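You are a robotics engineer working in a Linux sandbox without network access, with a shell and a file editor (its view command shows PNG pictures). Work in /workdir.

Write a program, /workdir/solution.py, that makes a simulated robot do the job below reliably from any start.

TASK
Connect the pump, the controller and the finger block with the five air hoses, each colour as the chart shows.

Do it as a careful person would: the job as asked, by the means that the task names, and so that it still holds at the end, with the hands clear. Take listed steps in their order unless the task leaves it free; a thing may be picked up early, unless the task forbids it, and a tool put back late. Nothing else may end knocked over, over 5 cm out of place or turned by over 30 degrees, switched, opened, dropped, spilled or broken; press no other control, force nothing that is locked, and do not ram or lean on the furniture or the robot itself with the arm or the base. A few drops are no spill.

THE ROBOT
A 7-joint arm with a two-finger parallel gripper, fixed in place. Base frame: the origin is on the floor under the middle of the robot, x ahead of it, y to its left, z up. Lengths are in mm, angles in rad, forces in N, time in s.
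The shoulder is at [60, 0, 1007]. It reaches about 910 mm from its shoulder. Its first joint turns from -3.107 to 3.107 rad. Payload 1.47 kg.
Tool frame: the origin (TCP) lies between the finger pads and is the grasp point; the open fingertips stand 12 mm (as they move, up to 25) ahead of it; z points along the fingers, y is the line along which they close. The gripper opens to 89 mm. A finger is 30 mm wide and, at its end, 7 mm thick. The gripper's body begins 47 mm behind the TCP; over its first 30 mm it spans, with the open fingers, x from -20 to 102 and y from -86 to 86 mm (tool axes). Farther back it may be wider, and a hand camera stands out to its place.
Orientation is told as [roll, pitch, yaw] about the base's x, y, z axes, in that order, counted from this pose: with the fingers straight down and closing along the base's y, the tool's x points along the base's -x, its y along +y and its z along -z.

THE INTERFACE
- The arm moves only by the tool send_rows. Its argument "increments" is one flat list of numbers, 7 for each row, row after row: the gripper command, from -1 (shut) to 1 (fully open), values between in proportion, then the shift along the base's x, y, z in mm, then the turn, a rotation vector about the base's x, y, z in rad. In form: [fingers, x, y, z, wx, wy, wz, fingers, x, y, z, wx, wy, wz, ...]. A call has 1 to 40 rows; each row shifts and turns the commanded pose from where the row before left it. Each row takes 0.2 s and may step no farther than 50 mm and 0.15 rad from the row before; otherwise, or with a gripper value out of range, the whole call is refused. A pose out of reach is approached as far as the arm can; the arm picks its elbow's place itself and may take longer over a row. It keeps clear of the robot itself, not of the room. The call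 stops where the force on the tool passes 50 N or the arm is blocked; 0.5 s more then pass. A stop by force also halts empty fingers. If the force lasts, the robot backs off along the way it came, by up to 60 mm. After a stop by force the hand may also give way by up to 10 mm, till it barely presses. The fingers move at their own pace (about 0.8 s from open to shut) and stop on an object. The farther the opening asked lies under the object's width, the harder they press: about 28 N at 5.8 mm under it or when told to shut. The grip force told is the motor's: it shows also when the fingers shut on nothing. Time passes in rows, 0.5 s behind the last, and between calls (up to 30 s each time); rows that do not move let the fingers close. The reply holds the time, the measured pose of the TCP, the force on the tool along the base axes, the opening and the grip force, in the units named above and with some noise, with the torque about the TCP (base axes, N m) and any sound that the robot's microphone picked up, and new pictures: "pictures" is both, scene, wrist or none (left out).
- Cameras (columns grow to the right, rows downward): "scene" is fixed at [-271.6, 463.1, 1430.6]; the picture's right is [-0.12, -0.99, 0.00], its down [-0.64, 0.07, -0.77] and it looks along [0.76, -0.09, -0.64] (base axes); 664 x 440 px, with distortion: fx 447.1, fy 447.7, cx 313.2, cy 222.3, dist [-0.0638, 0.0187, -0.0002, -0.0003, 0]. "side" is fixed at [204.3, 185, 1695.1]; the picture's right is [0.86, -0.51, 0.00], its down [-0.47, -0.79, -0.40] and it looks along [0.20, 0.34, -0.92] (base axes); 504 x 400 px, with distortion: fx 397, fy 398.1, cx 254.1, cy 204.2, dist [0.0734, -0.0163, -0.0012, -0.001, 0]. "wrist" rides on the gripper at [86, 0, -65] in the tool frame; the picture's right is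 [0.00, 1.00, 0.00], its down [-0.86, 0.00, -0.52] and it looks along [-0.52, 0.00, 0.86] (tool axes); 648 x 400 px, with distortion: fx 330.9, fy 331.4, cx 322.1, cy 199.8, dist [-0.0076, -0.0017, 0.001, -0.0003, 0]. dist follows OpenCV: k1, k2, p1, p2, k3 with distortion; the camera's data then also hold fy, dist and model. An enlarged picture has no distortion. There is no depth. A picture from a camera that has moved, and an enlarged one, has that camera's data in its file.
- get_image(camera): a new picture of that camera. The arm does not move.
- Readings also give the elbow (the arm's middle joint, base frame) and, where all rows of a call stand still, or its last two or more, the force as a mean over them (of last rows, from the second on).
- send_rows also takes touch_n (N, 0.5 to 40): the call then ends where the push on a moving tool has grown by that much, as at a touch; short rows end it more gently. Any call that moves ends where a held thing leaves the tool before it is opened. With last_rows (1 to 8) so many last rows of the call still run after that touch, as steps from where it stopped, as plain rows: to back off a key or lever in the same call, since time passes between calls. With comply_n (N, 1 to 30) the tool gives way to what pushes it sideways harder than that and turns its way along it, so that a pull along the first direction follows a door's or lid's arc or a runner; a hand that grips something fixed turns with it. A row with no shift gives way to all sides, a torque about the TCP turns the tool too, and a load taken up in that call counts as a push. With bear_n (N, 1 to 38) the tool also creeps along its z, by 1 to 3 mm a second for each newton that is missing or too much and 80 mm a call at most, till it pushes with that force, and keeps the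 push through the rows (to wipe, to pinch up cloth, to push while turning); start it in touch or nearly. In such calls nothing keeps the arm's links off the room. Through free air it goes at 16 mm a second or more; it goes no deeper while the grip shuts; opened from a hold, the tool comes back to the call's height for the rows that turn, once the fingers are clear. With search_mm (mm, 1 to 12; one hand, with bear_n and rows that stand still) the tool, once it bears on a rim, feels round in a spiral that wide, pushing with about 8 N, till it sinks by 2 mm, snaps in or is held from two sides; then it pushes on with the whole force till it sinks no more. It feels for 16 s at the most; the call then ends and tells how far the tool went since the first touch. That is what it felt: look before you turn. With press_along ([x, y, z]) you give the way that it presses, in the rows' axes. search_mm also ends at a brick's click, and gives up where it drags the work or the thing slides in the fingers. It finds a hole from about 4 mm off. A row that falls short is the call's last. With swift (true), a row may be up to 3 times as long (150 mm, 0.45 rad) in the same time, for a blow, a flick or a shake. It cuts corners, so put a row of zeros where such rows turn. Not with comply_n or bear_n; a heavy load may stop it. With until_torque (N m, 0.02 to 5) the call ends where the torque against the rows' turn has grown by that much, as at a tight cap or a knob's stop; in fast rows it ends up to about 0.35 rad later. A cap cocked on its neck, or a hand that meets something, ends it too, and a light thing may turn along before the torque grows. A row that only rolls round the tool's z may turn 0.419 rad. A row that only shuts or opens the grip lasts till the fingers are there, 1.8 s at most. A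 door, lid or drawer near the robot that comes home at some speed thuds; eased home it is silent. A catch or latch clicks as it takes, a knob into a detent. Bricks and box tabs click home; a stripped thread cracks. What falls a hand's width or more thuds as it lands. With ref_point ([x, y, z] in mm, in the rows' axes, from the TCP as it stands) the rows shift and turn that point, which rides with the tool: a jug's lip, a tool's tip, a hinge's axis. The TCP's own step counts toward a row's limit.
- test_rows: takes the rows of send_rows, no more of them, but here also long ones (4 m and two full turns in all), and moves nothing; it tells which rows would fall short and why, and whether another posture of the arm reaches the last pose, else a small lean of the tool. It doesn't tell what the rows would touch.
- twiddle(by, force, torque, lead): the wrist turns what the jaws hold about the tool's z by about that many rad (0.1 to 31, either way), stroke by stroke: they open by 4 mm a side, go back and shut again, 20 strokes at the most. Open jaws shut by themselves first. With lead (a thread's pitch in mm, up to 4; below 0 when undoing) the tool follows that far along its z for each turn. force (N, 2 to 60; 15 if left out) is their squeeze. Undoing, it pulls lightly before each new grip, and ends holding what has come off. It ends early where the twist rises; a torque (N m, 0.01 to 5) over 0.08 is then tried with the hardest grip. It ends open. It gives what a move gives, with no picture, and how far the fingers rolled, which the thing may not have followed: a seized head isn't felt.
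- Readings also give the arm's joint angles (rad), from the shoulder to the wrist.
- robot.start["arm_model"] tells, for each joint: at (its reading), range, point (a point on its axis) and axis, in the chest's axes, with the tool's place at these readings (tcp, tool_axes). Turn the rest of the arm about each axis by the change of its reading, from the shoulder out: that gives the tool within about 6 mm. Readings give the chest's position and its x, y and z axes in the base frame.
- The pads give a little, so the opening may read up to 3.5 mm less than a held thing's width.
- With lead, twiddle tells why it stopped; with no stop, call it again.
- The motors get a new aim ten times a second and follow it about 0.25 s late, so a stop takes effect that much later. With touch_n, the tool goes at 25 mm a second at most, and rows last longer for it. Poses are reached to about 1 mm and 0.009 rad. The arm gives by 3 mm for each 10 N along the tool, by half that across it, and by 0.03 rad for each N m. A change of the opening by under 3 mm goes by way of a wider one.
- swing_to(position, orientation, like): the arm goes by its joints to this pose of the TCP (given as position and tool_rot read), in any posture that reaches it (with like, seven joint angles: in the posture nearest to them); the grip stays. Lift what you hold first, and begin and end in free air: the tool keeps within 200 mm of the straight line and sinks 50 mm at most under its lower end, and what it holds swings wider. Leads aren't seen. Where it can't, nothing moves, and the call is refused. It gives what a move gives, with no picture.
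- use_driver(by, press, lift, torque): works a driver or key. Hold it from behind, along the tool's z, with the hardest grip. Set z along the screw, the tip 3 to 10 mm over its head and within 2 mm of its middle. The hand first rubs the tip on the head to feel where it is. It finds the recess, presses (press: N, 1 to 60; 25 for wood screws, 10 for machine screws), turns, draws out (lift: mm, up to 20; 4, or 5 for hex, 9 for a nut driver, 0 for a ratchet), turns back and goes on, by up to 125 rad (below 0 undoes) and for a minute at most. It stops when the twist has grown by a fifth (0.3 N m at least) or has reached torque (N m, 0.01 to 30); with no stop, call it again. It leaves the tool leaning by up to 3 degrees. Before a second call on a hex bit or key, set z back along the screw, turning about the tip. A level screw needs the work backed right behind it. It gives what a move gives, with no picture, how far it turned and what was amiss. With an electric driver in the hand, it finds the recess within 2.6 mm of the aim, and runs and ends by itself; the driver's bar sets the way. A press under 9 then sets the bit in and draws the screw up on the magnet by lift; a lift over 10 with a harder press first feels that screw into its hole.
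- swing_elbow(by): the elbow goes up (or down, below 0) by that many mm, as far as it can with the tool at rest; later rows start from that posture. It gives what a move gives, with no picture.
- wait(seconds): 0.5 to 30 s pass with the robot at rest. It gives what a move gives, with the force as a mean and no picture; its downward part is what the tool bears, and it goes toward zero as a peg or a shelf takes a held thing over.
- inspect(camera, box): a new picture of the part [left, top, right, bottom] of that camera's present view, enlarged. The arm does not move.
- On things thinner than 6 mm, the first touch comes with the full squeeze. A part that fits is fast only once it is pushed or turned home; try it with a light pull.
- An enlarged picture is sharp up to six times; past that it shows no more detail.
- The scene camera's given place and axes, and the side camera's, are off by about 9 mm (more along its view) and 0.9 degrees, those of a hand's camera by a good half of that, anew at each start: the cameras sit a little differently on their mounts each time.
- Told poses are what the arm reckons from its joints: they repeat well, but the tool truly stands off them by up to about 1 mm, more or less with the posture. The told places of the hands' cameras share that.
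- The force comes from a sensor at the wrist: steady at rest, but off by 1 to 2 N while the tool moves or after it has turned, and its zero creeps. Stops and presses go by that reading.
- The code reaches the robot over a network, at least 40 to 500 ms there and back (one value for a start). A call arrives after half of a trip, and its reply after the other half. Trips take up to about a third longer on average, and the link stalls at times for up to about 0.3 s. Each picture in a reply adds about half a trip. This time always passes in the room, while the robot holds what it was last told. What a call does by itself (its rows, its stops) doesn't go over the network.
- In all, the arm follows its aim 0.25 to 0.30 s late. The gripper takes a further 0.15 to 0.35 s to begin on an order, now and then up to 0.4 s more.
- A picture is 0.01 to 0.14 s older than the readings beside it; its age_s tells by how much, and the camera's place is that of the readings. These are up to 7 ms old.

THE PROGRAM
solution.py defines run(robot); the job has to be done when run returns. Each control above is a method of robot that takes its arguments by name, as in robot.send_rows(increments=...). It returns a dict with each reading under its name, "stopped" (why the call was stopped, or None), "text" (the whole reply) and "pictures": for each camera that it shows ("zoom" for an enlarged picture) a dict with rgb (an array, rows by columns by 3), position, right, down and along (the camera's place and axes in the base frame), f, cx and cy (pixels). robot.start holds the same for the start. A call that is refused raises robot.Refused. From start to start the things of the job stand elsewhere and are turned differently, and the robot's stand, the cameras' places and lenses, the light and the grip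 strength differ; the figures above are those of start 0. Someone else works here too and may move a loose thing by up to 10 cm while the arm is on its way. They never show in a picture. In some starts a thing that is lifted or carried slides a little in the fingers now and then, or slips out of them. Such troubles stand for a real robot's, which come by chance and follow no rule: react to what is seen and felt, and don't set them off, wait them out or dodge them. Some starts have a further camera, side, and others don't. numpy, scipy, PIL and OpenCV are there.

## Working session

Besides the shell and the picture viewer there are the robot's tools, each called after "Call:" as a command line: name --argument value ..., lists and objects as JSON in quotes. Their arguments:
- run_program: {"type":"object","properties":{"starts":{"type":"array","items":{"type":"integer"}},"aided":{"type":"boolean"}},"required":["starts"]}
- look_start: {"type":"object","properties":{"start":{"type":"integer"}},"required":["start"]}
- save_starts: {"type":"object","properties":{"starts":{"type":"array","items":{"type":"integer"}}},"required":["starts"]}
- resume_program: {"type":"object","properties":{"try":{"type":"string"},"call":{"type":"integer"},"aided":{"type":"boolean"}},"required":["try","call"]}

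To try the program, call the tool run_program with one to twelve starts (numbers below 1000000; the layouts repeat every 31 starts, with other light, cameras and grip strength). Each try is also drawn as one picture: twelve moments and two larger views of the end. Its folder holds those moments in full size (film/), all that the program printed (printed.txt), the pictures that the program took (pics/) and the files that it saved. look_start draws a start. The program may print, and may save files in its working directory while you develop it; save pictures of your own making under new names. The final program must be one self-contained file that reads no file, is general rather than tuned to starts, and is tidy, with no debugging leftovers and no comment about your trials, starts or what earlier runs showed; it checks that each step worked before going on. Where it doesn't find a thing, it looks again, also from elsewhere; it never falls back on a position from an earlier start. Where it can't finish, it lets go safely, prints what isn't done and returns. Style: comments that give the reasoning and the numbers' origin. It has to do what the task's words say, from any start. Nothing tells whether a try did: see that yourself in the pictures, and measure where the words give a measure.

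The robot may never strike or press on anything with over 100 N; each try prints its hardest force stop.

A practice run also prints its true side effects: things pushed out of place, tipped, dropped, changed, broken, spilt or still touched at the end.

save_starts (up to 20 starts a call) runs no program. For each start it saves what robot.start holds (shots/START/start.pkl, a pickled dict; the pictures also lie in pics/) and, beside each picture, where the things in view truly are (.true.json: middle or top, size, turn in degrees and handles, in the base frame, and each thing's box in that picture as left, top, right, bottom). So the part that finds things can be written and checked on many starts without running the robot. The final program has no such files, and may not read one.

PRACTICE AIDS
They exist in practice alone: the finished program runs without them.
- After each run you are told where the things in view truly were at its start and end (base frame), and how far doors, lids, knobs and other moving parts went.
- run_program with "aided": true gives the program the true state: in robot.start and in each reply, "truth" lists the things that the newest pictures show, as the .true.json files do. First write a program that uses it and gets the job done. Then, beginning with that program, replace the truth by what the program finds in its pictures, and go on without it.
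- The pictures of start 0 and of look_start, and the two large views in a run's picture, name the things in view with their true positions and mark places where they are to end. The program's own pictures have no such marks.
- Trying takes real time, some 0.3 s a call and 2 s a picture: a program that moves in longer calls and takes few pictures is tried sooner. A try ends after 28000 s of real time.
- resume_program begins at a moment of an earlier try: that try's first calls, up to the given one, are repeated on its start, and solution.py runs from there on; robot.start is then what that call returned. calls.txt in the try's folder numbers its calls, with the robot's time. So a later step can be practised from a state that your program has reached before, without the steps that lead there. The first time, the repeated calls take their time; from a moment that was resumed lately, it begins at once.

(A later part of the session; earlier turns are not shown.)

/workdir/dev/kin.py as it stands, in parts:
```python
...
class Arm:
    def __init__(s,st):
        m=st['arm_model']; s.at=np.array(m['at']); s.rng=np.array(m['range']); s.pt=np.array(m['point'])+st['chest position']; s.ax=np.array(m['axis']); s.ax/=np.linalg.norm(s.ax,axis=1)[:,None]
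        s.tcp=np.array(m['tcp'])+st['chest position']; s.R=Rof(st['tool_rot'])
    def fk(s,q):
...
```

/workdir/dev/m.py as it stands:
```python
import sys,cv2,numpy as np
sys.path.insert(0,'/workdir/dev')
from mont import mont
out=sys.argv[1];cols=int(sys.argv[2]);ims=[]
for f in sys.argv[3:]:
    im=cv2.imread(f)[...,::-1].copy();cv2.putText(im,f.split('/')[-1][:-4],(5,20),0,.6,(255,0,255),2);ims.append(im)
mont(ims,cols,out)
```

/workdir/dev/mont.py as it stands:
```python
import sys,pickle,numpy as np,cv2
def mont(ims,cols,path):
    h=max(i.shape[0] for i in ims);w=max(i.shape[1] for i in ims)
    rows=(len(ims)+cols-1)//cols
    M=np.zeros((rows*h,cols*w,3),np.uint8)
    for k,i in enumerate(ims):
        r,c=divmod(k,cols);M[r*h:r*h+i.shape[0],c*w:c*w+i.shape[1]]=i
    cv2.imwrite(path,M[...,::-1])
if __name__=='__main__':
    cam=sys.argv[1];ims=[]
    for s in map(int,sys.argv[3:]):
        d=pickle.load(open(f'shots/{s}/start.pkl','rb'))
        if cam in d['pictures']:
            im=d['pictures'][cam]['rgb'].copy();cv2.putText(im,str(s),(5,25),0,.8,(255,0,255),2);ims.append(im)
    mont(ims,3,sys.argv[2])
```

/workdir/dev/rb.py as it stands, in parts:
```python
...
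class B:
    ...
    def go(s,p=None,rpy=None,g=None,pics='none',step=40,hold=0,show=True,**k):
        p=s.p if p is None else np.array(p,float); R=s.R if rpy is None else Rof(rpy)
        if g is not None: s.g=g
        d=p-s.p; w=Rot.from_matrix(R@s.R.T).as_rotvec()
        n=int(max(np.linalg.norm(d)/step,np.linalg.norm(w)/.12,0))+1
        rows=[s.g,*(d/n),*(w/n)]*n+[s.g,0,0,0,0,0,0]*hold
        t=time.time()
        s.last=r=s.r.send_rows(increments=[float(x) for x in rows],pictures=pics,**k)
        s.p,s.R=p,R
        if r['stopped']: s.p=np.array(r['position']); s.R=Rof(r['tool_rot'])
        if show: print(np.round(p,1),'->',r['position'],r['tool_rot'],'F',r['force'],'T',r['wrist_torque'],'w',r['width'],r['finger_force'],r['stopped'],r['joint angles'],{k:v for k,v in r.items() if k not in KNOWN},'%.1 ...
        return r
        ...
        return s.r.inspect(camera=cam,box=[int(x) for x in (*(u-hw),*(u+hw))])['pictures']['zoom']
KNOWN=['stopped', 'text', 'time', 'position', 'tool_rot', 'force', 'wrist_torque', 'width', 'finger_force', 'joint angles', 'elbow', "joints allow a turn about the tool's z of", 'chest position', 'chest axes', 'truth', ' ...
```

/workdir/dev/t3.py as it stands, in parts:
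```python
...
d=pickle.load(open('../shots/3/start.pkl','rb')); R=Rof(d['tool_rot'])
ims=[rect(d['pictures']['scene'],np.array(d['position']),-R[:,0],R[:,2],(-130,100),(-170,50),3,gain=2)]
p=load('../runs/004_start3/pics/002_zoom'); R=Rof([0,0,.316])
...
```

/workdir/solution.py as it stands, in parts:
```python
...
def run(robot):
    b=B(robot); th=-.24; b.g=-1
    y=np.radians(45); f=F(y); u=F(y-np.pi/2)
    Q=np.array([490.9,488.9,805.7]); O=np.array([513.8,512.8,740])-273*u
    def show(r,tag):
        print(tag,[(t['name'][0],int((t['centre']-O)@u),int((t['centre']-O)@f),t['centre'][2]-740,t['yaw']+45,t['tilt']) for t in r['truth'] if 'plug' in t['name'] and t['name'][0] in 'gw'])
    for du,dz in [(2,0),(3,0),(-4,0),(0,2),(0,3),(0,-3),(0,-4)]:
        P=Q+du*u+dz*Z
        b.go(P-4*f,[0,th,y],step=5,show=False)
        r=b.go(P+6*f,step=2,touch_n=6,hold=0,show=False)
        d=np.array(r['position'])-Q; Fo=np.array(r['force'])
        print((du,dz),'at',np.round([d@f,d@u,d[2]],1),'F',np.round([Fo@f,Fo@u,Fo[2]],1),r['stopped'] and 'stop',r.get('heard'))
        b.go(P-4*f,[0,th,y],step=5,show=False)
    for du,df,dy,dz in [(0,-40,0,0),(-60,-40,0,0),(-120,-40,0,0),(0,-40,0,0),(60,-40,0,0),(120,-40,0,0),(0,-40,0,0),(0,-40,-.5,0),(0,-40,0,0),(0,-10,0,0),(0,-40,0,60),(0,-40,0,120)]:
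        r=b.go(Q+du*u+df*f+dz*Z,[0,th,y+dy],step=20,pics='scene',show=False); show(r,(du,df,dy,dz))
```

View /workdir/dev/v/a.png

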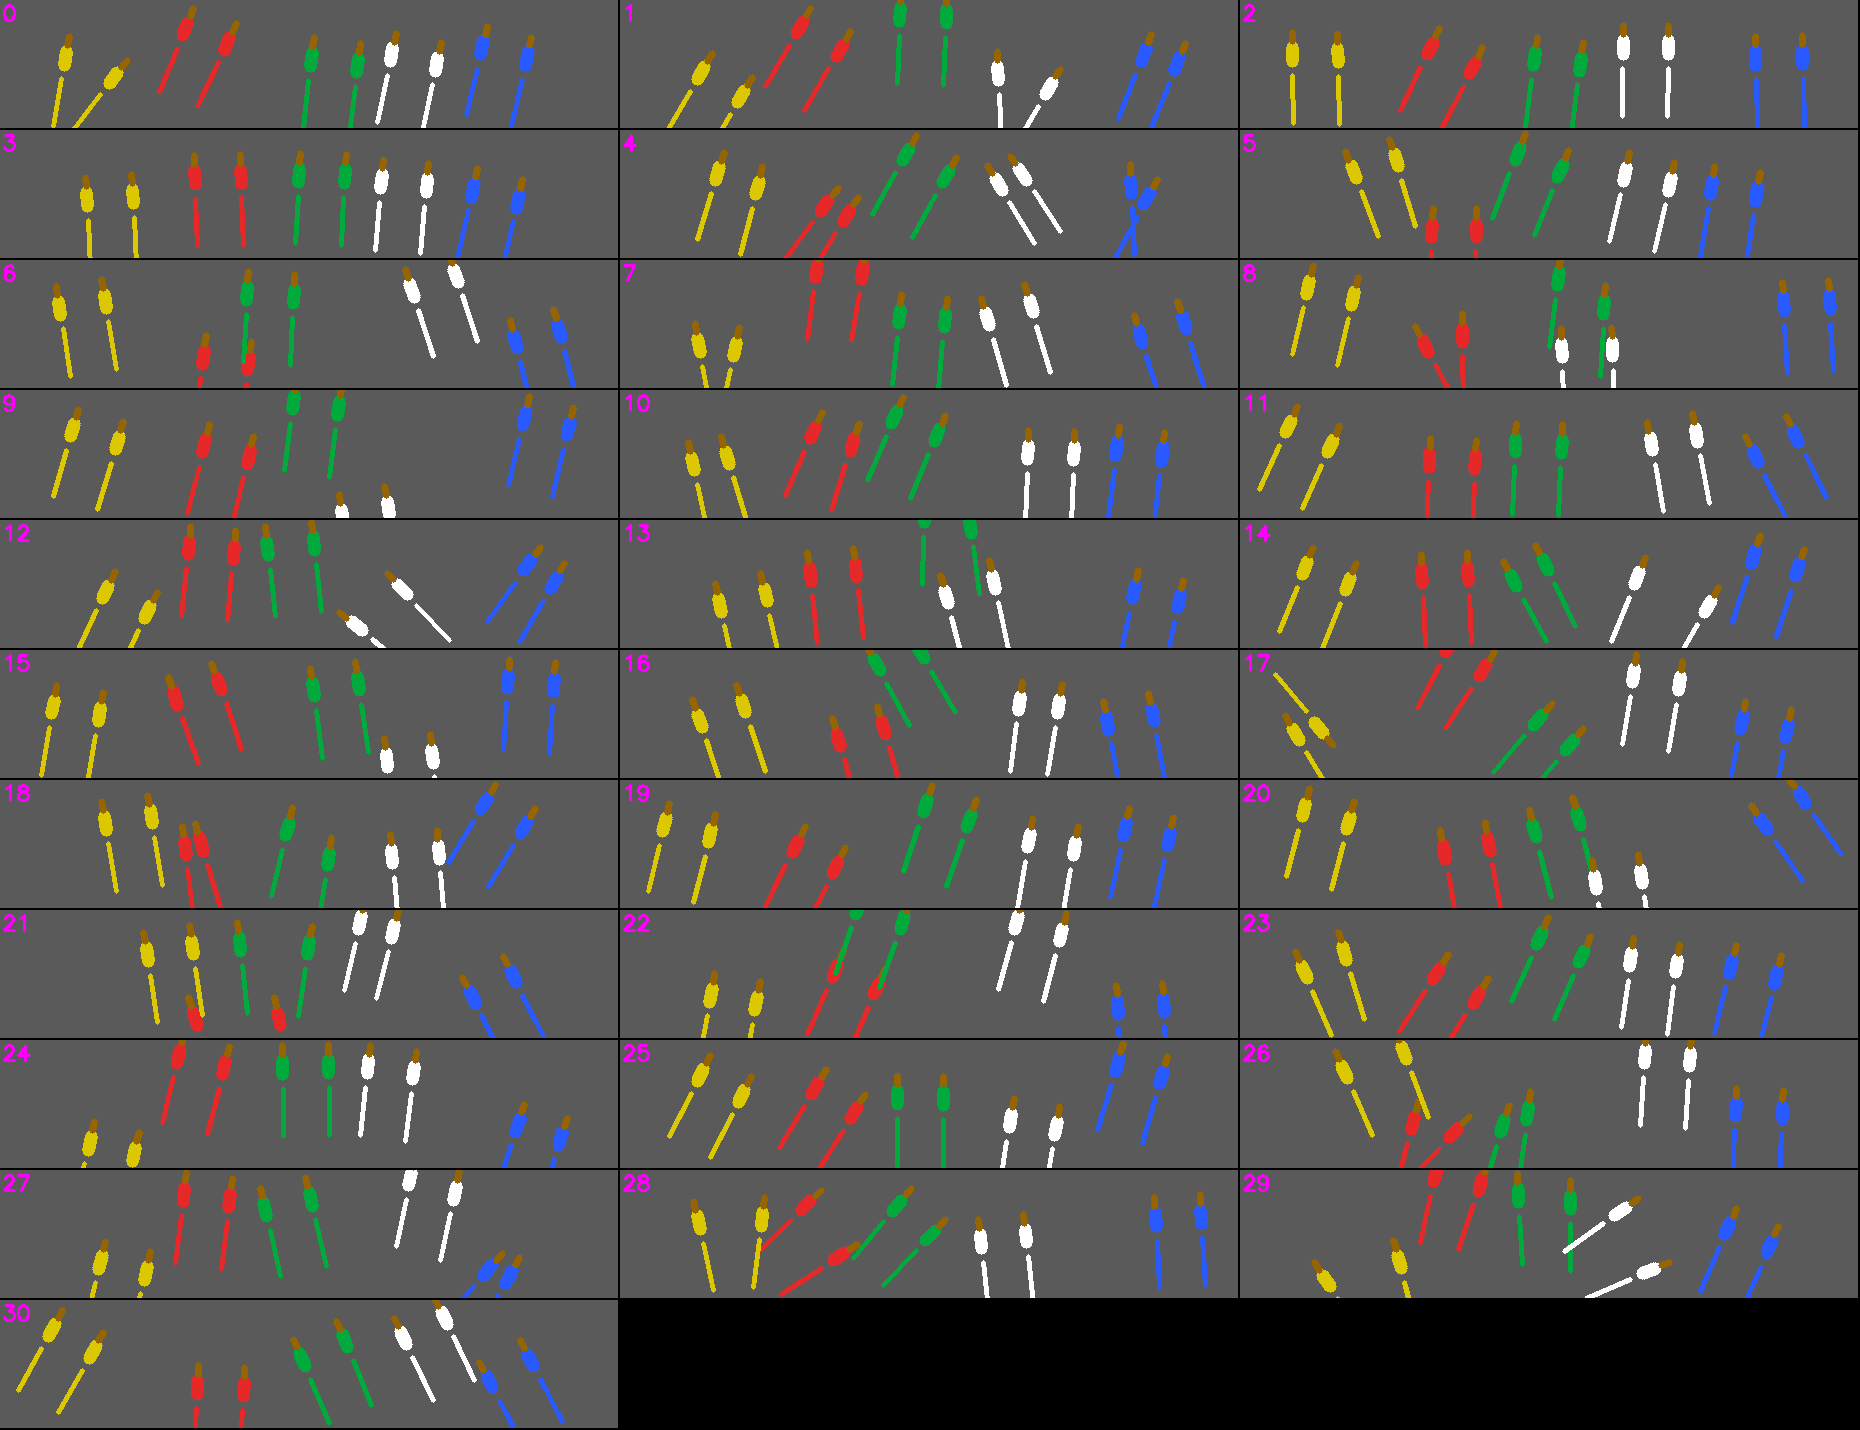

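```bash
cd /workdir; mkdir -p dev/src; cat > dev/src/a_base.py <<'E'
import itertools

import cv2
import numpy as np
from scipy.optimize import least_squares
from scipy.spatial.transform import Rotation

UP = np.array([0.0, 0.0, 1.0])

# The three boxes are screwed down side by side, with their ports in one row.
# Distances along the row, from the pump's AIR port, triangulated from pictures.
PORT_NAMES = ["AIR", "VAC", "P", "V", "1", "2", "3", "A", "B", "C"]
PORT_U = np.array([0.0, 44, 139, 181, 231, 273, 315, 405, 447, 489])
PORT_H = 45.0          # height of the ports over the bench
BOX_H = 90.0           # height of the boxes
FULL_OPEN = 88.8


class GiveUp(Exception):
    """The job cannot go on."""


# ---------------------------------------------------------------- geometry

def unit(v):
    return v / np.linalg.norm(v, axis=-1, keepdims=True)


def heading_vector(heading, rise=0.0):
    return np.array([np.cos(heading) * np.cos(rise), np.sin(heading) * np.cos(rise), np.sin(rise)])


def wrap(angle):
    return (angle + np.pi) % (2 * np.pi) - np.pi


def tool_axes(roll, pitch, yaw):
    return Rotation.from_euler("xyz", [roll, pitch, yaw]).as_matrix() @ np.diag([-1.0, 1, -1])


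def turn_between(start, end):
    return Rotation.from_matrix(end @ start.T).as_rotvec()


class View:
    """A picture with its camera's place and axes (columns: right, down, along)."""

    def __init__(self, picture):
        self.rgb = np.asarray(picture["rgb"])
        self.place = np.array(picture["position"], float)
        told = np.array([picture[k] for k in ("right", "down", "along")], float).T
        self.axes = Rotation.from_matrix(told).as_matrix()
        self.focal = np.array([picture["f"], picture.get("fy", picture["f"])], float)
        self.centre = np.array([picture["cx"], picture["cy"]], float)
        self.dist = np.array(picture.get("dist", np.zeros(5)), float)

    def changed(self, place, axes):
        view = View.__new__(View)
        view.__dict__.update(self.__dict__, place=place, axes=axes)
        return view

    def remounted(self, error):
        """Correct for the camera's seat on its mount: a shift and a turn in its own axes."""
        return self.changed(self.place + self.axes @ error[:3],
                            self.axes @ Rotation.from_rotvec(error[3:]).as_matrix())

    def seen_from(self, origin, axes):
        """The same view, told in another frame."""
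        return self.changed(axes.T @ (self.place - origin), axes.T @ self.axes)

    def project(self, points):
        local = (np.asarray(points) - self.place) @ self.axes
        depth = np.maximum(local[..., 2], 1.0)
        x, y = np.clip(local[..., 0] / depth, -2, 2), np.clip(local[..., 1] / depth, -2, 2)
        k1, k2, p1, p2, k3 = self.dist
        r2 = x * x + y * y
        radial = 1 + r2 * (k1 + r2 * (k2 + r2 * k3))
        bent = np.stack([x * radial + 2 * p1 * x * y + p2 * (r2 + 2 * x * x),
                         y * radial + 2 * p2 * x * y + p1 * (r2 + 2 * y * y)], -1)
        return bent * self.focal + self.centre

    def rays(self, pixels):
        matrix = np.array([[self.focal[0], 0, self.centre[0]], [0, self.focal[1], self.centre[1]], [0, 0, 1]])
        flat = cv2.undistortPoints(np.array(pixels, float).reshape(-1, 1, 2), matrix, self.dist)[:, 0]
        return unit(np.c_[flat, np.ones(len(flat))] @ self.axes.T)

    def on_level(self, pixels, height):
        rays = self.rays(pixels)
        return self.place + rays * (height - self.place[2]) / np.minimum(rays[:, 2:], -1e-3)

    def sample(self, image, points, outside=0.0):
        """Values of an image of this view's size where the points show."""
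        pixels = self.project(points).astype(np.float32)
        shape = pixels.shape[:-1]
        flat = pixels.reshape(-1, 2)
        width = 1024    # remap takes fewer than 32768 rows and columns
        padded = np.resize(flat, (-(-len(flat) // width) * width, 2)).reshape(-1, width, 2)
        values = cv2.remap(image, padded, None, cv2.INTER_LINEAR,
                           borderMode=cv2.BORDER_CONSTANT, borderValue=[outside] * 4)
        return values.reshape(-1, *image.shape[2:])[:len(flat)].reshape(*shape, *image.shape[2:])


# ---------------------------------------------------------------- the arm

class Kinematics:
    """The arm's joints, to choose postures that keep clear of the joint limits."""

    def __init__(self, start):
        model = start["arm_model"]
        chest, self.chest_axes = np.array(start["chest position"]), np.array(start["chest axes"]).T
        self.at, self.range = np.array(model["at"]), np.array(model["range"])
        self.points = chest + np.array(model["point"]) @ self.chest_axes.T
        self.axes = unit(np.array(model["axis"]) @ self.chest_axes.T)
        self.tcp, self.tool = np.array(start["position"]), tool_axes(*start["tool_rot"])

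    def forward(self, joints):
        """The tool's place and axes, and the Jacobian (decimetres and radians)."""
        turn, shift, points, axes = np.eye(3), np.zeros(3), [], []
        for point, axis, step in zip(self.points, self.axes,
                                     Rotation.from_rotvec(self.axes * (joints - self.at)[:, None]).as_matrix()):
            points.append(turn @ point + shift)
            axes.append(turn @ axis)
            shift, turn = shift + turn @ (point - step @ point), turn @ step
        tcp = turn @ self.tcp + shift
        return tcp, turn @ self.tool, np.c_[np.cross(axes, tcp - np.array(points)) / 100, axes].T

    def solve(self, place, axes, joints):
        """Joint angles for a pose, with the third joint (the elbow's swing) kept as it is."""
        joints, free = np.array(joints, float), [0, 1, 3, 4, 5, 6]
        for _ in range(40):
            tcp, tool, jacobian = self.forward(joints)
            error = np.r_[(place - tcp) / 100, turn_between(tool, axes)]
            if np.linalg.norm(error) < 2e-3:
                return joints
            j = jacobian[:, free]
            step = np.linalg.solve(j.T @ j + 1e-3 * np.eye(6), j.T @ error)
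            joints[free] += step / max(1, np.abs(step).max() / 0.4)
        return None

    def room(self, joints):
        return np.minimum(joints - self.range[:, 0], self.range[:, 1] - joints).min()

    def posture(self, poses, now):
        """Joint angles at the first pose from which all the poses are reached, or None.

        With the camera on the robot's side of the hand, the last joint works near
        one of its ends (+-175 degrees). Swinging the elbow aside wins up to 45
        degrees, so try both ends with a growing swing and take the mildest.
        """
        best, best_cost = None, np.inf
        offset = poses[0][0] - self.points[0]
        for end in (-1, 1):
            seed = np.array([np.arctan2(offset[1], offset[0]), 0.5, 0, 1.9, 0, 0.7, end * np.pi])
            for swing in np.arange(0, 1.41, 0.2):
                seed[2] = -end * swing
                chain = [seed]
                for place, axes in poses:
                    if chain[-1] is not None:
                        chain.append(self.solve(place, axes, chain[-1]))
                if chain[1] is not None:
                    seed = chain[1].copy()
                if chain[-1] is None:
                    continue
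                room = min(self.room(q) for q in chain[1:])
                cost = swing + 12 * max(0.2 - room, 0) + 0.5 * (end * now[6] < 0) + 0.3 * abs(seed[2] - now[2])
                if room > 0.02 and cost < best_cost:
                    best, best_cost = chain[1], cost
        return best


class Arm:
    """Moves to absolute poses in the base frame and keeps the last readings."""

    def __init__(self, robot):
        self.robot = robot
        self.kinematics = Kinematics(robot.start)
        self.opening = FULL_OPEN
        self.heard = ""
        self.read(robot.start)
        self.aim, self.aim_axes = self.place, self.axes
        hand = View(robot.start["pictures"]["wrist"])
        self.camera = hand.seen_from(self.place, self.axes)    # as told, in the tool frame
        self.mount_error = np.zeros(6)

    def read(self, reply):
        self.reply = reply
        self.place, self.axes = np.array(reply["position"], float), tool_axes(*reply["tool_rot"])
        self.joints = np.array(reply["joint angles"], float)
        self.force = np.array(reply.get("mean force", reply["force"]), float)
        self.width = reply["width"]
        self.heard += " " + str(reply.get("heard", ""))

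    def move(self, place=None, axes=None, opening=None, step=45.0, rest=0, via=(), picture=False, **options):
        """Go in straight lines through the poses in via to a pose. True if nothing stopped the arm."""
        if opening is not None:
            self.opening = opening
        grip = float(np.clip(2 * self.opening / FULL_OPEN - 1, -1, 1))
        goal = (self.aim if place is None else np.array(place, float), self.aim_axes if axes is None else axes)
        rows = []
        for place, axes in (*via, goal):
            change = np.r_[place - self.aim, turn_between(self.aim_axes, axes)]
            count = int(max(np.linalg.norm(change[:3]) / step, np.linalg.norm(change[3:]) / 0.14)) + 1
            rows += [[grip, *(change / count).tolist()]] * count
            self.aim, self.aim_axes = place, axes
        rows += [[grip] + [0.0] * 6] * rest
        for first in range(0, len(rows), 40):
            shown = "wrist" if picture and first + 40 >= len(rows) else "none"
            self.read(self.robot.send_rows(increments=sum(rows[first:first + 40], []), pictures=shown, **options))
            if self.reply["stopped"]:
                self.aim, self.aim_axes = self.place, self.axes
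                return False
        return True

    def swing(self, place, axes, joints):
        """Go by the joints to a pose in a given posture. False if the robot refuses."""
        angles = Rotation.from_matrix(axes @ np.diag([-1.0, 1, -1])).as_euler("xyz")
        try:
            self.read(self.robot.swing_to(position=[float(x) for x in place], orientation=angles.tolist(),
                                          like=joints.tolist()))
        except self.robot.Refused:
            return False
        self.aim, self.aim_axes = (self.place, self.axes) if self.reply["stopped"] else (np.array(place), axes)
        return not self.reply["stopped"]

    def view(self):
        """The hand camera's picture of the last reply, or a new one."""
        pictures = self.reply.get("pictures") or {}
        if "wrist" not in pictures:
            pictures = self.robot.get_image(camera="wrist")["pictures"]
        return View(pictures["wrist"]).remounted(self.mount_error)

    def zoom(self, point, times):
        """An enlarged picture of the hand camera around a point in the base frame."""
        camera = self.camera.remounted(self.mount_error)
        size = np.array(camera.rgb.shape[1::-1])
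        half = size / times / 2
        middle = np.clip(camera.project(self.axes.T @ (point - self.place)), half, size - half)
        box = [int(round(x)) for x in (*(middle - half), *(middle + half))]
        return View(self.robot.inspect(camera="wrist", box=box)["pictures"]["zoom"]).remounted(self.mount_error)

    def camera_pose(self, eye, yaw, pitch, roll=0.0):
        """The tool's pose that puts the hand camera at eye."""
        axes = tool_axes(roll, pitch, yaw)
        return eye - axes @ self.camera.place, axes
E
cat > dev/src/b_ports.py <<'E'


# ---------------------------------------------------------------- the ports

def find_rings(view):
    """Pixel centres of the ports: light elliptic rings, 18 mm across, round a dark 7.5 mm hole."""
    grey = cv2.GaussianBlur(view.rgb.min(2).astype(np.float32), (0, 0), 0.6)
    found = []
    for level in np.geomspace(18, 200, 14):    # the rings' brightness is unknown
        contours, tree = cv2.findContours((grey > level).astype(np.uint8), cv2.RETR_CCOMP, cv2.CHAIN_APPROX_NONE)
        for outer, (_, _, child, parent) in zip(contours, tree[0] if contours else []):
            if parent >= 0 or child < 0 or tree[0][child][0] >= 0 or len(outer) < 14 or len(contours[child]) < 6:
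                continue
            middle, size, _ = cv2.fitEllipse(outer)
            area = cv2.contourArea(outer)
            elliptic = abs(area - np.pi * size[0] * size[1] / 4) < 0.04 * area
            off_centre = np.hypot(*np.subtract(middle, cv2.fitEllipse(contours[child])[0]))
            # The hole takes 17 % of the area, a little more when blurred; the letter O's takes over 30 %.
            if elliptic and off_centre < 0.08 * min(size) and 0.1 < cv2.contourArea(contours[child]) / area < 0.29:
                found.append(middle)
    rings, found = [], np.array(found).reshape(-1, 2)
    while len(found):
        same = np.hypot(*(found - found[0]).T) < 3
        rings.append(found[same].mean(0))
        found = found[~same]
    return np.array(rings).reshape(-1, 2)


class Bench:
    """A frame on the bench under the AIR port: u along the row of ports, f into the boxes, h up."""

    def __init__(self, origin, heading):
        self.origin, self.heading = np.array(origin, float), float(heading)
        self.axes = Rotation.from_euler("z", heading - np.pi / 2).as_matrix()

    def to_base(self, points):
        return self.origin + np.asarray(points, float) @ self.axes.T

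    def from_base(self, points):
        return (np.asarray(points, float) - self.origin) @ self.axes

    def ports(self):
        return self.to_base(np.c_[PORT_U, np.zeros(10), np.full(10, PORT_H)])


def match_rings(view, rings, points, pixels):
    """Pairs (index of a point, its ring) for the points that show within so many pixels of a ring."""
    if not len(rings):
        return []
    gaps = np.linalg.norm(view.project(points)[:, None] - rings, axis=2)
    return [(i, rings[row.argmin()]) for i, row in enumerate(gaps) if row.min() < pixels]


def find_row(view):
    """The bench frame from one picture, or None.

    Two rings at one height and a known distance apart fix the row. The
    uneven spacing of the ports then tells the right pairing from wrong ones.
    """
    rings = find_rings(view)
    if len(rings) < 6:
        return None
    drops = view.on_level(rings, view.place[2] - 1) - view.place
    best, best_score = None, 5.5
    for (a, b), (i, j) in itertools.product(itertools.permutations(range(len(rings)), 2),
                                            itertools.combinations(range(10), 2)):
        span = drops[b] - drops[a]
        if j - i < 3 or np.cross(span, drops[a])[2] <= 0:    # seen from the front, u runs to the right
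            continue
        depth = (PORT_U[j] - PORT_U[i]) / np.linalg.norm(span)
        if not 100 < depth < 600:
            continue
        bench = Bench(view.place + depth * drops[a] - PORT_U[i] * unit(span) - PORT_H * UP,
                      np.arctan2(span[1], span[0]) + np.pi / 2)
        gaps = np.linalg.norm(view.project(bench.ports())[:, None] - rings, axis=2).min(1)
        score = np.maximum(1 - (gaps / 3) ** 2, 0).sum()
        if score > best_score:
            best, best_score = bench, score
    return best


def adjust(bench, sightings):
    """Fit the bench frame and the camera's seat on its mount to rings seen from several sides."""
    def residuals(x):
        ports = Bench(x[:3], x[3]).ports()
        misses = [(view.remounted(x[4:]).project(ports[i]) - ring) / 0.5
                  for view, pairs in sightings for i, ring in pairs]
        # The mount is told to within about 5 mm and half a degree.
        return np.r_[np.ravel(misses), x[4:7] / 4, x[7:] / 0.008]

    fit = least_squares(residuals, np.r_[bench.origin, bench.heading, np.zeros(6)], loss="soft_l1",
                        x_scale=[1, 1, 1, 0.002, 1, 1, 1, 0.002, 0.002, 0.002])
    return Bench(fit.x[:3], fit.x[3]), fit.x[4:], np.median(np.abs(fit.fun)) * 0.5
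E
cat > dev/src/z_survey.py <<'E'


def go(arm, pose, **k):
    q = arm.kinematics.posture([pose], arm.joints)
    ok = arm.move(*pose, **k)
    print('  ', np.round(arm.place - pose[0], 1), np.round(turn_between(arm.axes, pose[1]), 3), arm.joints, None if q is None else q.round(2), arm.reply['stopped'])
    return ok


def run(robot):
    import pickle, time
    t0 = time.time()
    arm = Arm(robot)
    shoulder = arm.kinematics.points[0]
    bench = None
    for az in np.radians([45, 5, 85, 25, 65]):
        eye = shoulder + 330 * heading_vector(az) + 110 * UP
        go(arm, arm.camera_pose(eye, az - 0.15, -0.1), rest=1, picture=True)
        bench = find_row(arm.view())
        print(az, len(find_rings(arm.view())), bench and (bench.origin, bench.heading))
        if bench: break
    if not bench: return
    sightings = []; out = dict(cal=[], sur=[])
    for eye, yaw, pitch, roll in [((100, -230, 230), 0, -.3, 0), ((60, -170, 200), -.55, 0.0, 0), ((250, -190, 220), -.1, 0, .3), ((400, -170, 200), -.1, -.05, 0), ((300, -220, 200), -.45, -.45, 0), ((245, -230, 330), 0, -.75, 0)]:
        go(arm, arm.camera_pose(bench.to_base(eye), bench.heading + yaw, pitch, roll), rest=2, picture=True)
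        v = arm.view()
        sightings.append((v, match_rings(v, find_rings(v), bench.ports(), 25)))
        out['cal'].append(arm.reply)
    bench, arm.mount_error, rms = adjust(bench, sightings)
    print([len(p) for v, p in sightings], bench.origin, bench.heading, arm.mount_error, rms)
    for u in (430, 245, 60):
        go(arm, arm.camera_pose(bench.to_base((u, -200, 280)), bench.heading - .1, .2), rest=1, picture=True)
        out['sur'].append(arm.reply)
    go(arm, arm.camera_pose(bench.to_base((60, -200, 200)), bench.heading - .1, .0), opening=13, rest=4, picture=True)
    out['fing'] = arm.reply
    out.update(start=robot.start, origin=bench.origin, heading=bench.heading, mount=arm.mount_error)
    pickle.dump(out, open('data.pkl', 'wb'))
    print('real', time.time() - t0)
E
cat dev/src/a_base.py dev/src/b_ports.py dev/src/z_survey.py > solution.py
```

```text
(no output)
```

Call:
run_program --starts '[35,52]' --aided true

```text
start 35: the program ran to its end; ended at 24 s after 11 calls; force stops 0; side effects: none; picture: runs/007_start35/film.png
truly, at the start (base frame, mm): red air hose middle [185.0, 349.0, 744.0]; red hose plug middle [304.0, 411.0, 746.0], turned -71.0 degrees; red hose plug middle [317.0, 391.0, 746.0], turned -66.0 degrees; yellow air hose middle [142.0, 394.0, 744.0]; yellow hose plug middle [233.0, 498.0, 746.0], turned -51.0 degrees; yellow hose plug middle [258.0, 464.0, 746.0], turned -48.0 degrees; blue air hose middle [484.0, 150.0, 743.0]; blue hose plug middle [576.0, 238.0, 749.0], turned -62.0 degrees; blue hose plug middle [569.0, 257.0, 746.0], turned -31.0 degrees; green air hose middle [290.0, 328.0, 743.0]; green hose plug middle [400.0, 409.0, 746.0], turned -63.0 degrees; green hose plug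 middle [421.0, 368.0, 746.0], turned -63.0 degrees; white air hose middle [465.0, 195.0, 746.0]; white hose plug middle [460.0, 333.0, 746.0], turned -3.0 degrees; white hose plug middle [485.0, 328.0, 746.0], turned 0.0 degrees
truly, at the end (base frame, mm): red air hose middle [185.0, 349.0, 744.0]; red hose plug middle [304.0, 411.0, 746.0], turned -71.0 degrees; red hose plug middle [317.0, 391.0, 746.0], turned -66.0 degrees; yellow air hose middle [142.0, 394.0, 744.0]; yellow hose plug middle [233.0, 498.0, 746.0], turned -51.0 degrees; yellow hose plug middle [258.0, 464.0, 746.0], turned -48.0 degrees; blue air hose middle [484.0, 150.0, 743.0]; blue hose plug middle [576.0, 238.0, 749.0], turned -62.0 degrees; blue hose plug middle [569.0, 257.0, 746.0], turned -31.0 degrees; green air hose middle [290.0, 328.0, 743.0]; green hose plug middle [400.0, 409.0, 746.0], turned -63.0 degrees; green hose plug middle [421.0, 368.0, 746.0], turned -63.0 degrees; white air hose middle [465.0, 195.0, 746.0]; white hose plug middle [460.0, 333.0, 746.0], turned -3.0 degrees; white hose plug middle [485.0, 328.0, 746.0], turned 0.0 degrees; vent riser middle [55.0, 692.0, 775.0], turned -45.0 degrees
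   [ 0.1 -0.7 -0.1] [ 0.001 -0.001  0.001] [ 1.038 -0.284 -0.244  2.079 -0.089  1.243 -2.95 ] [ 0.76 -0.27  0.    2.08 -0.01  1.24 -3.02] None
0.7853981633974483 10 (array([281.59595924, 599.58389544, 748.4722675 ]), 0.78247615278033)
   [-0.3 -0.3 -0. ] [0.001 0.001 0.001] [ 1.164 -0.103  0.012  2.321 -0.188  0.654 -2.615] [ 1.17 -0.1   0.    2.32 -0.19  0.65 -2.62] None
   [-0.1 -0.3 -0.3] [-0.002  0.001  0.   ] [ 1.114  0.225 -0.005  2.011  0.     0.902 -2.265] [ 1.11  0.23  0.    2.01  0.    0.91 -2.27] None
   [ 0.2 -0.7  0. ] [-0.003  0.004  0.   ] [-0.632  0.942  1.611  2.101 -0.749  1.107 -2.515] [ 0.73  0.09 -0.    2.13  0.38  0.94  2.96] None
   [ 0.4 -0.6  0.2] [ 0.003 -0.001  0.001] [-0.688  0.85   1.464  1.953 -0.93   1.203 -2.704] [-0.67  0.75  1.4   1.97 -0.84  1.13 -2.76] None
   [ 0.  -0.7 -0.4] [0.002 0.001 0.003] [-1.176  0.656  1.913  2.449 -1.187  0.833 -1.983] [ 0.63 -0.2   0.    2.54 -0.34  0.39 -2.56] None
   [-0.4 -0.6  0.3] [ 0.004 -0.     0.001] [-1.211  0.915  2.321  2.433 -1.175  0.902 -2.272] [ 0.84 -0.56  0.    2.53 -0.1   0.42 -3.01] None
[7, 6, 7, 6, 6, 0] [283.9700936  598.93317082 739.55680957] 0.7848485111259429 [-1.56776018e+00 -2.33774619e+00  8.80619525e+00  9.02964193e-04
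 -3.75464281e-04 -1.55131224e-03] 0.18065313804262217
   [ 0.2 -1.  -0.1] [ 0.001 -0.004 -0.001] [-0.658  0.799  1.478  1.751 -0.752  1.576 -2.852] [ 0.81  0.25 -0.4   1.81  0.04  1.3   2.85] None
   [ 0.4 -0.8  0.6] [ 0.001 -0.002 -0.001] [-0.44   0.717  1.543  1.894 -0.627  1.477 -2.52 ] [-0.29  0.32  1.2   1.93 -0.25  1.3  -2.81] None
   [ 0.4 -0.5 -0.1] [ 0.003 -0.003  0.001] [ 0.082  0.719  1.389  1.754 -0.567  1.435 -2.22 ] [ 1.16  0.25  0.    1.79  0.09  1.29 -2.71] None
   [ 0.4 -0.3  0.7] [ 0.002  0.001 -0.003] [ 0.035  0.707  1.342  1.977 -0.778  1.122 -2.114] [ 1.18  0.23  0.    2.03  0.    0.88 -2.64] None
real 29.232473850250244

start 52: the program ran to its end; ended at 35 s after 14 calls; force stops 0; side effects: none; picture: runs/007_start52/film.png
truly, at the start (base frame, mm): red air hose middle [326.0, -6.0, 745.0]; red hose plug middle [461.0, 55.0, 752.0], turned -75.0 degrees; red hose plug middle [457.0, -29.0, 747.0], turned -81.0 degrees; yellow air hose middle [394.0, 69.0, 743.0]; yellow hose plug middle [527.0, 100.0, 746.0], turned -84.0 degrees; yellow hose plug middle [532.0, 55.0, 746.0], turned -84.0 degrees; blue air hose middle [356.0, -299.0, 743.0]; blue hose plug middle [471.0, -223.0, 746.0], turned -66.0 degrees; blue hose plug middle [490.0, -265.0, 746.0], turned -66.0 degrees; green air hose middle [395.0, -18.0, 746.0]; green hose plug middle [533.0, 7.0, 746.0], turned -86.0 degrees; green hose plug middle [527.0, -62.0, 746.0], turned -101.0 degrees; white air hose middle [415.0, -93.0, 748.0]; white hose plug middle [550.0, -114.0, 746.0], turned -105.0 degrees; white hose plug middle [540.0, -146.0, 747.0], turned -106.0 degrees; hose chart middle [813.0, -56.0, 956.0], turned -94.0 degrees
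truly, at the end (base frame, mm): red air hose middle [326.0, -6.0, 745.0]; red hose plug middle [461.0, 55.0, 752.0], turned -75.0 degrees; red hose plug middle [457.0, -29.0, 747.0], turned -81.0 degrees; yellow air hose middle [394.0, 69.0, 743.0]; yellow hose plug middle [527.0, 100.0, 746.0], turned -84.0 degrees; yellow hose plug middle [532.0, 55.0, 746.0], turned -84.0 degrees; blue air hose middle [356.0, -299.0, 743.0]; blue hose plug middle [471.0, -223.0, 746.0], turned -66.0 degrees; blue hose plug middle [490.0, -265.0, 746.0], turned -66.0 degrees; green air hose middle [395.0, -18.0, 746.0]; green hose plug middle [533.0, 7.0, 746.0], turned -86.0 degrees; green hose plug middle [527.0, -62.0, 746.0], turned -101.0 degrees; white air hose middle [415.0, -93.0, 748.0]; white hose plug middle [550.0, -114.0, 746.0], turned -105.0 degrees; white hose plug middle [540.0, -146.0, 747.0], turned -106.0 degrees; vent riser middle [478.0, 450.0, 775.0], turned -90.0 degrees
   [-0.4 -0.2 -0.2] [0.001 0.004 0.002] [ 1.904 -0.517 -0.909  2.059 -0.457  1.34  -2.639] [ 0.76 -0.27  0.    2.08 -0.01  1.24 -3.01] None
0.7853981633974483 3 None
   [-0.2 -0.8 -0.4] [-0.002  0.003  0.003] [ 1.447 -0.712 -1.012  2.039 -0.649  1.456 -2.484] [ 0.06 -0.27  0.    2.08 -0.01  1.24 -3.01] None
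0.08726646259971647 4 None
   [-1.   1.7 -0.1] [ 0.001 -0.003  0.   ] [ 2.152 -0.335 -0.592  2.07  -0.215  1.262 -2.841] [ 1.46 -0.27  0.    2.08 -0.01  1.24 -3.01] None
1.4835298641951802 0 None
   [-0.1 -0.2  0.1] [0.002 0.004 0.001] [ 1.607 -0.55  -0.935  2.056 -0.494  1.36  -2.611] [ 0.41 -0.27  0.    2.08 -0.01  1.24 -3.01] None
0.4363323129985824 6 (array([573.19542342, 220.48147047, 742.90768261]), 0.0029615579165747086)
   [-0.6  1.   0.1] [-0.002 -0.001  0.002] [ 1.337 -0.616 -0.929  2.536 -0.827  0.881 -2.194] [ 0.34 -0.37  0.    2.59 -0.16  0.64 -2.69] None
   [-1.   1.  -0.1] [-0.002  0.001 -0.004] [ 1.848 -0.206 -1.553  2.311 -0.274  0.852 -2.121] [ 0.27 -0.    0.    2.31 -0.    0.83 -2.33] None
   [-1.3  0.5 -0.5] [-0.002  0.002  0.002] [ 1.328 -0.721 -1.401  2.344 -0.499  0.977 -2.78 ] [-0.18 -0.08 -0.    2.35  0.37  0.94  2.82] None
   [-1.6  0.7 -0. ] [0.002 0.001 0.001] [ 1.353 -0.672 -1.621  2.162 -0.792  1.042 -2.892] [-0.42  0.09 -0.    2.21  0.02  0.8   2.81] None
   [-1.4  0.3 -0.9] [-0.003  0.004 -0.   ] [ 0.668 -0.667 -0.981  2.658 -1.077  0.677 -2.213] [-0.31 -0.39  0.    2.74 -0.18  0.35 -2.85] None
   [-0.9  0.7  0.1] [-0.004 -0.003  0.001] [ 0.745 -1.065 -0.639  2.632 -0.955  0.836 -2.522] [-0.08 -0.83 -0.    2.71  0.11  0.52  2.98] None
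[7, 6, 7, 6, 6, 0] [574.35384849 221.96927803 738.57218565] -0.00014792422770150017 [-5.89474352e-01 -3.56115614e+00  3.57862648e+00 -4.70017529e-03
  3.62859063e-03  1.45088850e-03] 0.20844577556542276
   [-0.8  0.9  0.1] [ 0.001 -0.001 -0.003] [ 1.363 -0.737 -1.524  1.953 -0.731  1.518 -2.96 ] [-0.47  0.08 -0.    2.   -0.08  1.24  2.8 ] None
   [-0.6  1.3 -0.2] [ 0.004  0.001 -0.002] [ 1.482 -0.642 -1.342  2.159 -0.564  1.405 -2.62 ] None None
   [-1.3  0.7  0.6] [0.002 0.001 0.   ] [ 1.972 -0.457 -1.48   2.096 -0.354  1.281 -2.365] [ 0.34 -0.01  0.    2.11  0.09  1.22 -2.74] None
   [-1.3  0.6 -0.1] [-0.002  0.004  0.001] [ 1.955 -0.401 -1.536  2.316 -0.518  0.906 -2.281] [ 0.37 -0.    0.    2.33 -0.    0.81 -2.68] None
real 41.065016984939575
```

```bash
cd /workdir; cat runs/00[78]*/printed.txt
```

```text
   [ 0.1 -0.7 -0.1] [ 0.001 -0.001  0.001] [ 1.038 -0.284 -0.244  2.079 -0.089  1.243 -2.95 ] [ 0.76 -0.27  0.    2.08 -0.01  1.24 -3.02] None
0.7853981633974483 10 (array([281.59595924, 599.58389544, 748.4722675 ]), 0.78247615278033)
   [-0.3 -0.3 -0. ] [0.001 0.001 0.001] [ 1.164 -0.103  0.012  2.321 -0.188  0.654 -2.615] [ 1.17 -0.1   0.    2.32 -0.19  0.65 -2.62] None
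   [-0.1 -0.3 -0.3] [-0.002  0.001  0.   ] [ 1.114  0.225 -0.005  2.011  0.     0.902 -2.265] [ 1.11  0.23  0.    2.01  0.    0.91 -2.27] None
   [ 0.2 -0.7  0. ] [-0.003  0.004  0.   ] [-0.632  0.942  1.611  2.101 -0.749  1.107 -2.515] [ 0.73  0.09 -0.    2.13  0.38  0.94  2.96] None
   [ 0.4 -0.6  0.2] [ 0.003 -0.001  0.001] [-0.688  0.85   1.464  1.953 -0.93   1.203 -2.704] [-0.67  0.75  1.4   1.97 -0.84  1.13 -2.76] None
   [ 0.  -0.7 -0.4] [0.002 0.001 0.003] [-1.176  0.656  1.913  2.449 -1.187  0.833 -1.983] [ 0.63 -0.2   0.    2.54 -0.34  0.39 -2.56] None
   [-0.4 -0.6  0.3] [ 0.004 -0.     0.001] [-1.211  0.915  2.321  2.433 -1.175  0.902 -2.272] [ 0.84 -0.56  0.    2.53 -0.1   0.42 -3.01] None
[7, 6, 7, 6, 6, 0] [283.9700936  598.93317082 739.55680957] 0.7848485111259429 [-1.56776018e+00 -2.33774619e+00  8.80619525e+00  9.02964193e-04
 -3.75464281e-04 -1.55131224e-03] 0.18065313804262217
   [ 0.2 -1.  -0.1] [ 0.001 -0.004 -0.001] [-0.658  0.799  1.478  1.751 -0.752  1.576 -2.852] [ 0.81  0.25 -0.4   1.81  0.04  1.3   2.85] None
   [ 0.4 -0.8  0.6] [ 0.001 -0.002 -0.001] [-0.44   0.717  1.543  1.894 -0.627  1.477 -2.52 ] [-0.29  0.32  1.2   1.93 -0.25  1.3  -2.81] None
   [ 0.4 -0.5 -0.1] [ 0.003 -0.003  0.001] [ 0.082  0.719  1.389  1.754 -0.567  1.435 -2.22 ] [ 1.16  0.25  0.    1.79  0.09  1.29 -2.71] None
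   [ 0.4 -0.3  0.7] [ 0.002  0.001 -0.003] [ 0.035  0.707  1.342  1.977 -0.778  1.122 -2.114] [ 1.18  0.23  0.    2.03  0.    0.88 -2.64] None
real 29.232473850250244
   [-0.4 -0.2 -0.2] [0.001 0.004 0.002] [ 1.904 -0.517 -0.909  2.059 -0.457  1.34  -2.639] [ 0.76 -0.27  0.    2.08 -0.01  1.24 -3.01] None
0.7853981633974483 3 None
   [-0.2 -0.8 -0.4] [-0.002  0.003  0.003] [ 1.447 -0.712 -1.012  2.039 -0.649  1.456 -2.484] [ 0.06 -0.27  0.    2.08 -0.01  1.24 -3.01] None
0.08726646259971647 4 None
   [-1.   1.7 -0.1] [ 0.001 -0.003  0.   ] [ 2.152 -0.335 -0.592  2.07  -0.215  1.262 -2.841] [ 1.46 -0.27  0.    2.08 -0.01  1.24 -3.01] None
1.4835298641951802 0 None
   [-0.1 -0.2  0.1] [0.002 0.004 0.001] [ 1.607 -0.55  -0.935  2.056 -0.494  1.36  -2.611] [ 0.41 -0.27  0.    2.08 -0.01  1.24 -3.01] None
0.4363323129985824 6 (array([573.19542342, 220.48147047, 742.90768261]), 0.0029615579165747086)
   [-0.6  1.   0.1] [-0.002 -0.001  0.002] [ 1.337 -0.616 -0.929  2.536 -0.827  0.881 -2.194] [ 0.34 -0.37  0.    2.59 -0.16  0.64 -2.69] None
   [-1.   1.  -0.1] [-0.002  0.001 -0.004] [ 1.848 -0.206 -1.553  2.311 -0.274  0.852 -2.121] [ 0.27 -0.    0.    2.31 -0.    0.83 -2.33] None
   [-1.3  0.5 -0.5] [-0.002  0.002  0.002] [ 1.328 -0.721 -1.401  2.344 -0.499  0.977 -2.78 ] [-0.18 -0.08 -0.    2.35  0.37  0.94  2.82] None
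   [-1.6  0.7 -0. ] [0.002 0.001 0.001] [ 1.353 -0.672 -1.621  2.162 -0.792  1.042 -2.892] [-0.42  0.09 -0.    2.21  0.02  0.8   2.81] None
   [-1.4  0.3 -0.9] [-0.003  0.004 -0.   ] [ 0.668 -0.667 -0.981  2.658 -1.077  0.677 -2.213] [-0.31 -0.39  0.    2.74 -0.18  0.35 -2.85] None
   [-0.9  0.7  0.1] [-0.004 -0.003  0.001] [ 0.745 -1.065 -0.639  2.632 -0.955  0.836 -2.522] [-0.08 -0.83 -0.    2.71  0.11  0.52  2.98] None
[7, 6, 7, 6, 6, 0] [574.35384849 221.96927803 738.57218565] -0.00014792422770150017 [-5.89474352e-01 -3.56115614e+00  3.57862648e+00 -4.70017529e-03
  3.62859063e-03  1.45088850e-03] 0.20844577556542276
   [-0.8  0.9  0.1] [ 0.001 -0.001 -0.003] [ 1.363 -0.737 -1.524  1.953 -0.731  1.518 -2.96 ] [-0.47  0.08 -0.    2.   -0.08  1.24  2.8 ] None
   [-0.6  1.3 -0.2] [ 0.004  0.001 -0.002] [ 1.482 -0.642 -1.342  2.159 -0.564  1.405 -2.62 ] None None
   [-1.3  0.7  0.6] [0.002 0.001 0.   ] [ 1.972 -0.457 -1.48   2.096 -0.354  1.281 -2.365] [ 0.34 -0.01  0.    2.11  0.09  1.22 -2.74] None
   [-1.3  0.6 -0.1] [-0.002  0.004  0.001] [ 1.955 -0.401 -1.536  2.316 -0.518  0.906 -2.281] [ 0.37 -0.    0.    2.33 -0.    0.81 -2.68] None
real 41.065016984939575
```

```bash
cd /workdir; ls runs dev dev/src; ls runs/007_start35/pics/*.png | tr '\n' ' '; cd runs/007_start35/pics; python3 /workdir/dev/m.py /workdir/dev/v/a.png 3 $(ls *_wrist.png | tail -6) $(ls ../../007_start52/pics/*_wrist.png | tail -5 | head -3)
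```

```text
dev:
__pycache__
kin.py
lay.py
lib.py
m.py
mont.py
rb.py
src
t1.py
t2.py
t3.py
t4.py
v

dev/src:
a_base.py
b_ports.py
z_survey.py

runs:
003_start0
004_start3
005_start0
006_start0
007_start35
007_start52
runs/007_start35/pics/000_scene.png runs/007_start35/pics/000_side.png runs/007_start35/pics/000_wrist.png runs/007_start35/pics/001_wrist.png runs/007_start35/pics/002_wrist.png runs/007_start35/pics/003_wrist.png runs/007_start35/pics/005_wrist.png runs/007_start35/pics/006_wrist.png runs/007_start35/pics/008_wrist.png runs/007_start35/pics/009_wrist.png runs/007_start35/pics/010_wrist.png runs/007_start35/pics/012_wrist.png runs/007_start35/pics/013_wrist.png runs/007_start35/pics/014_wrist.png 
```

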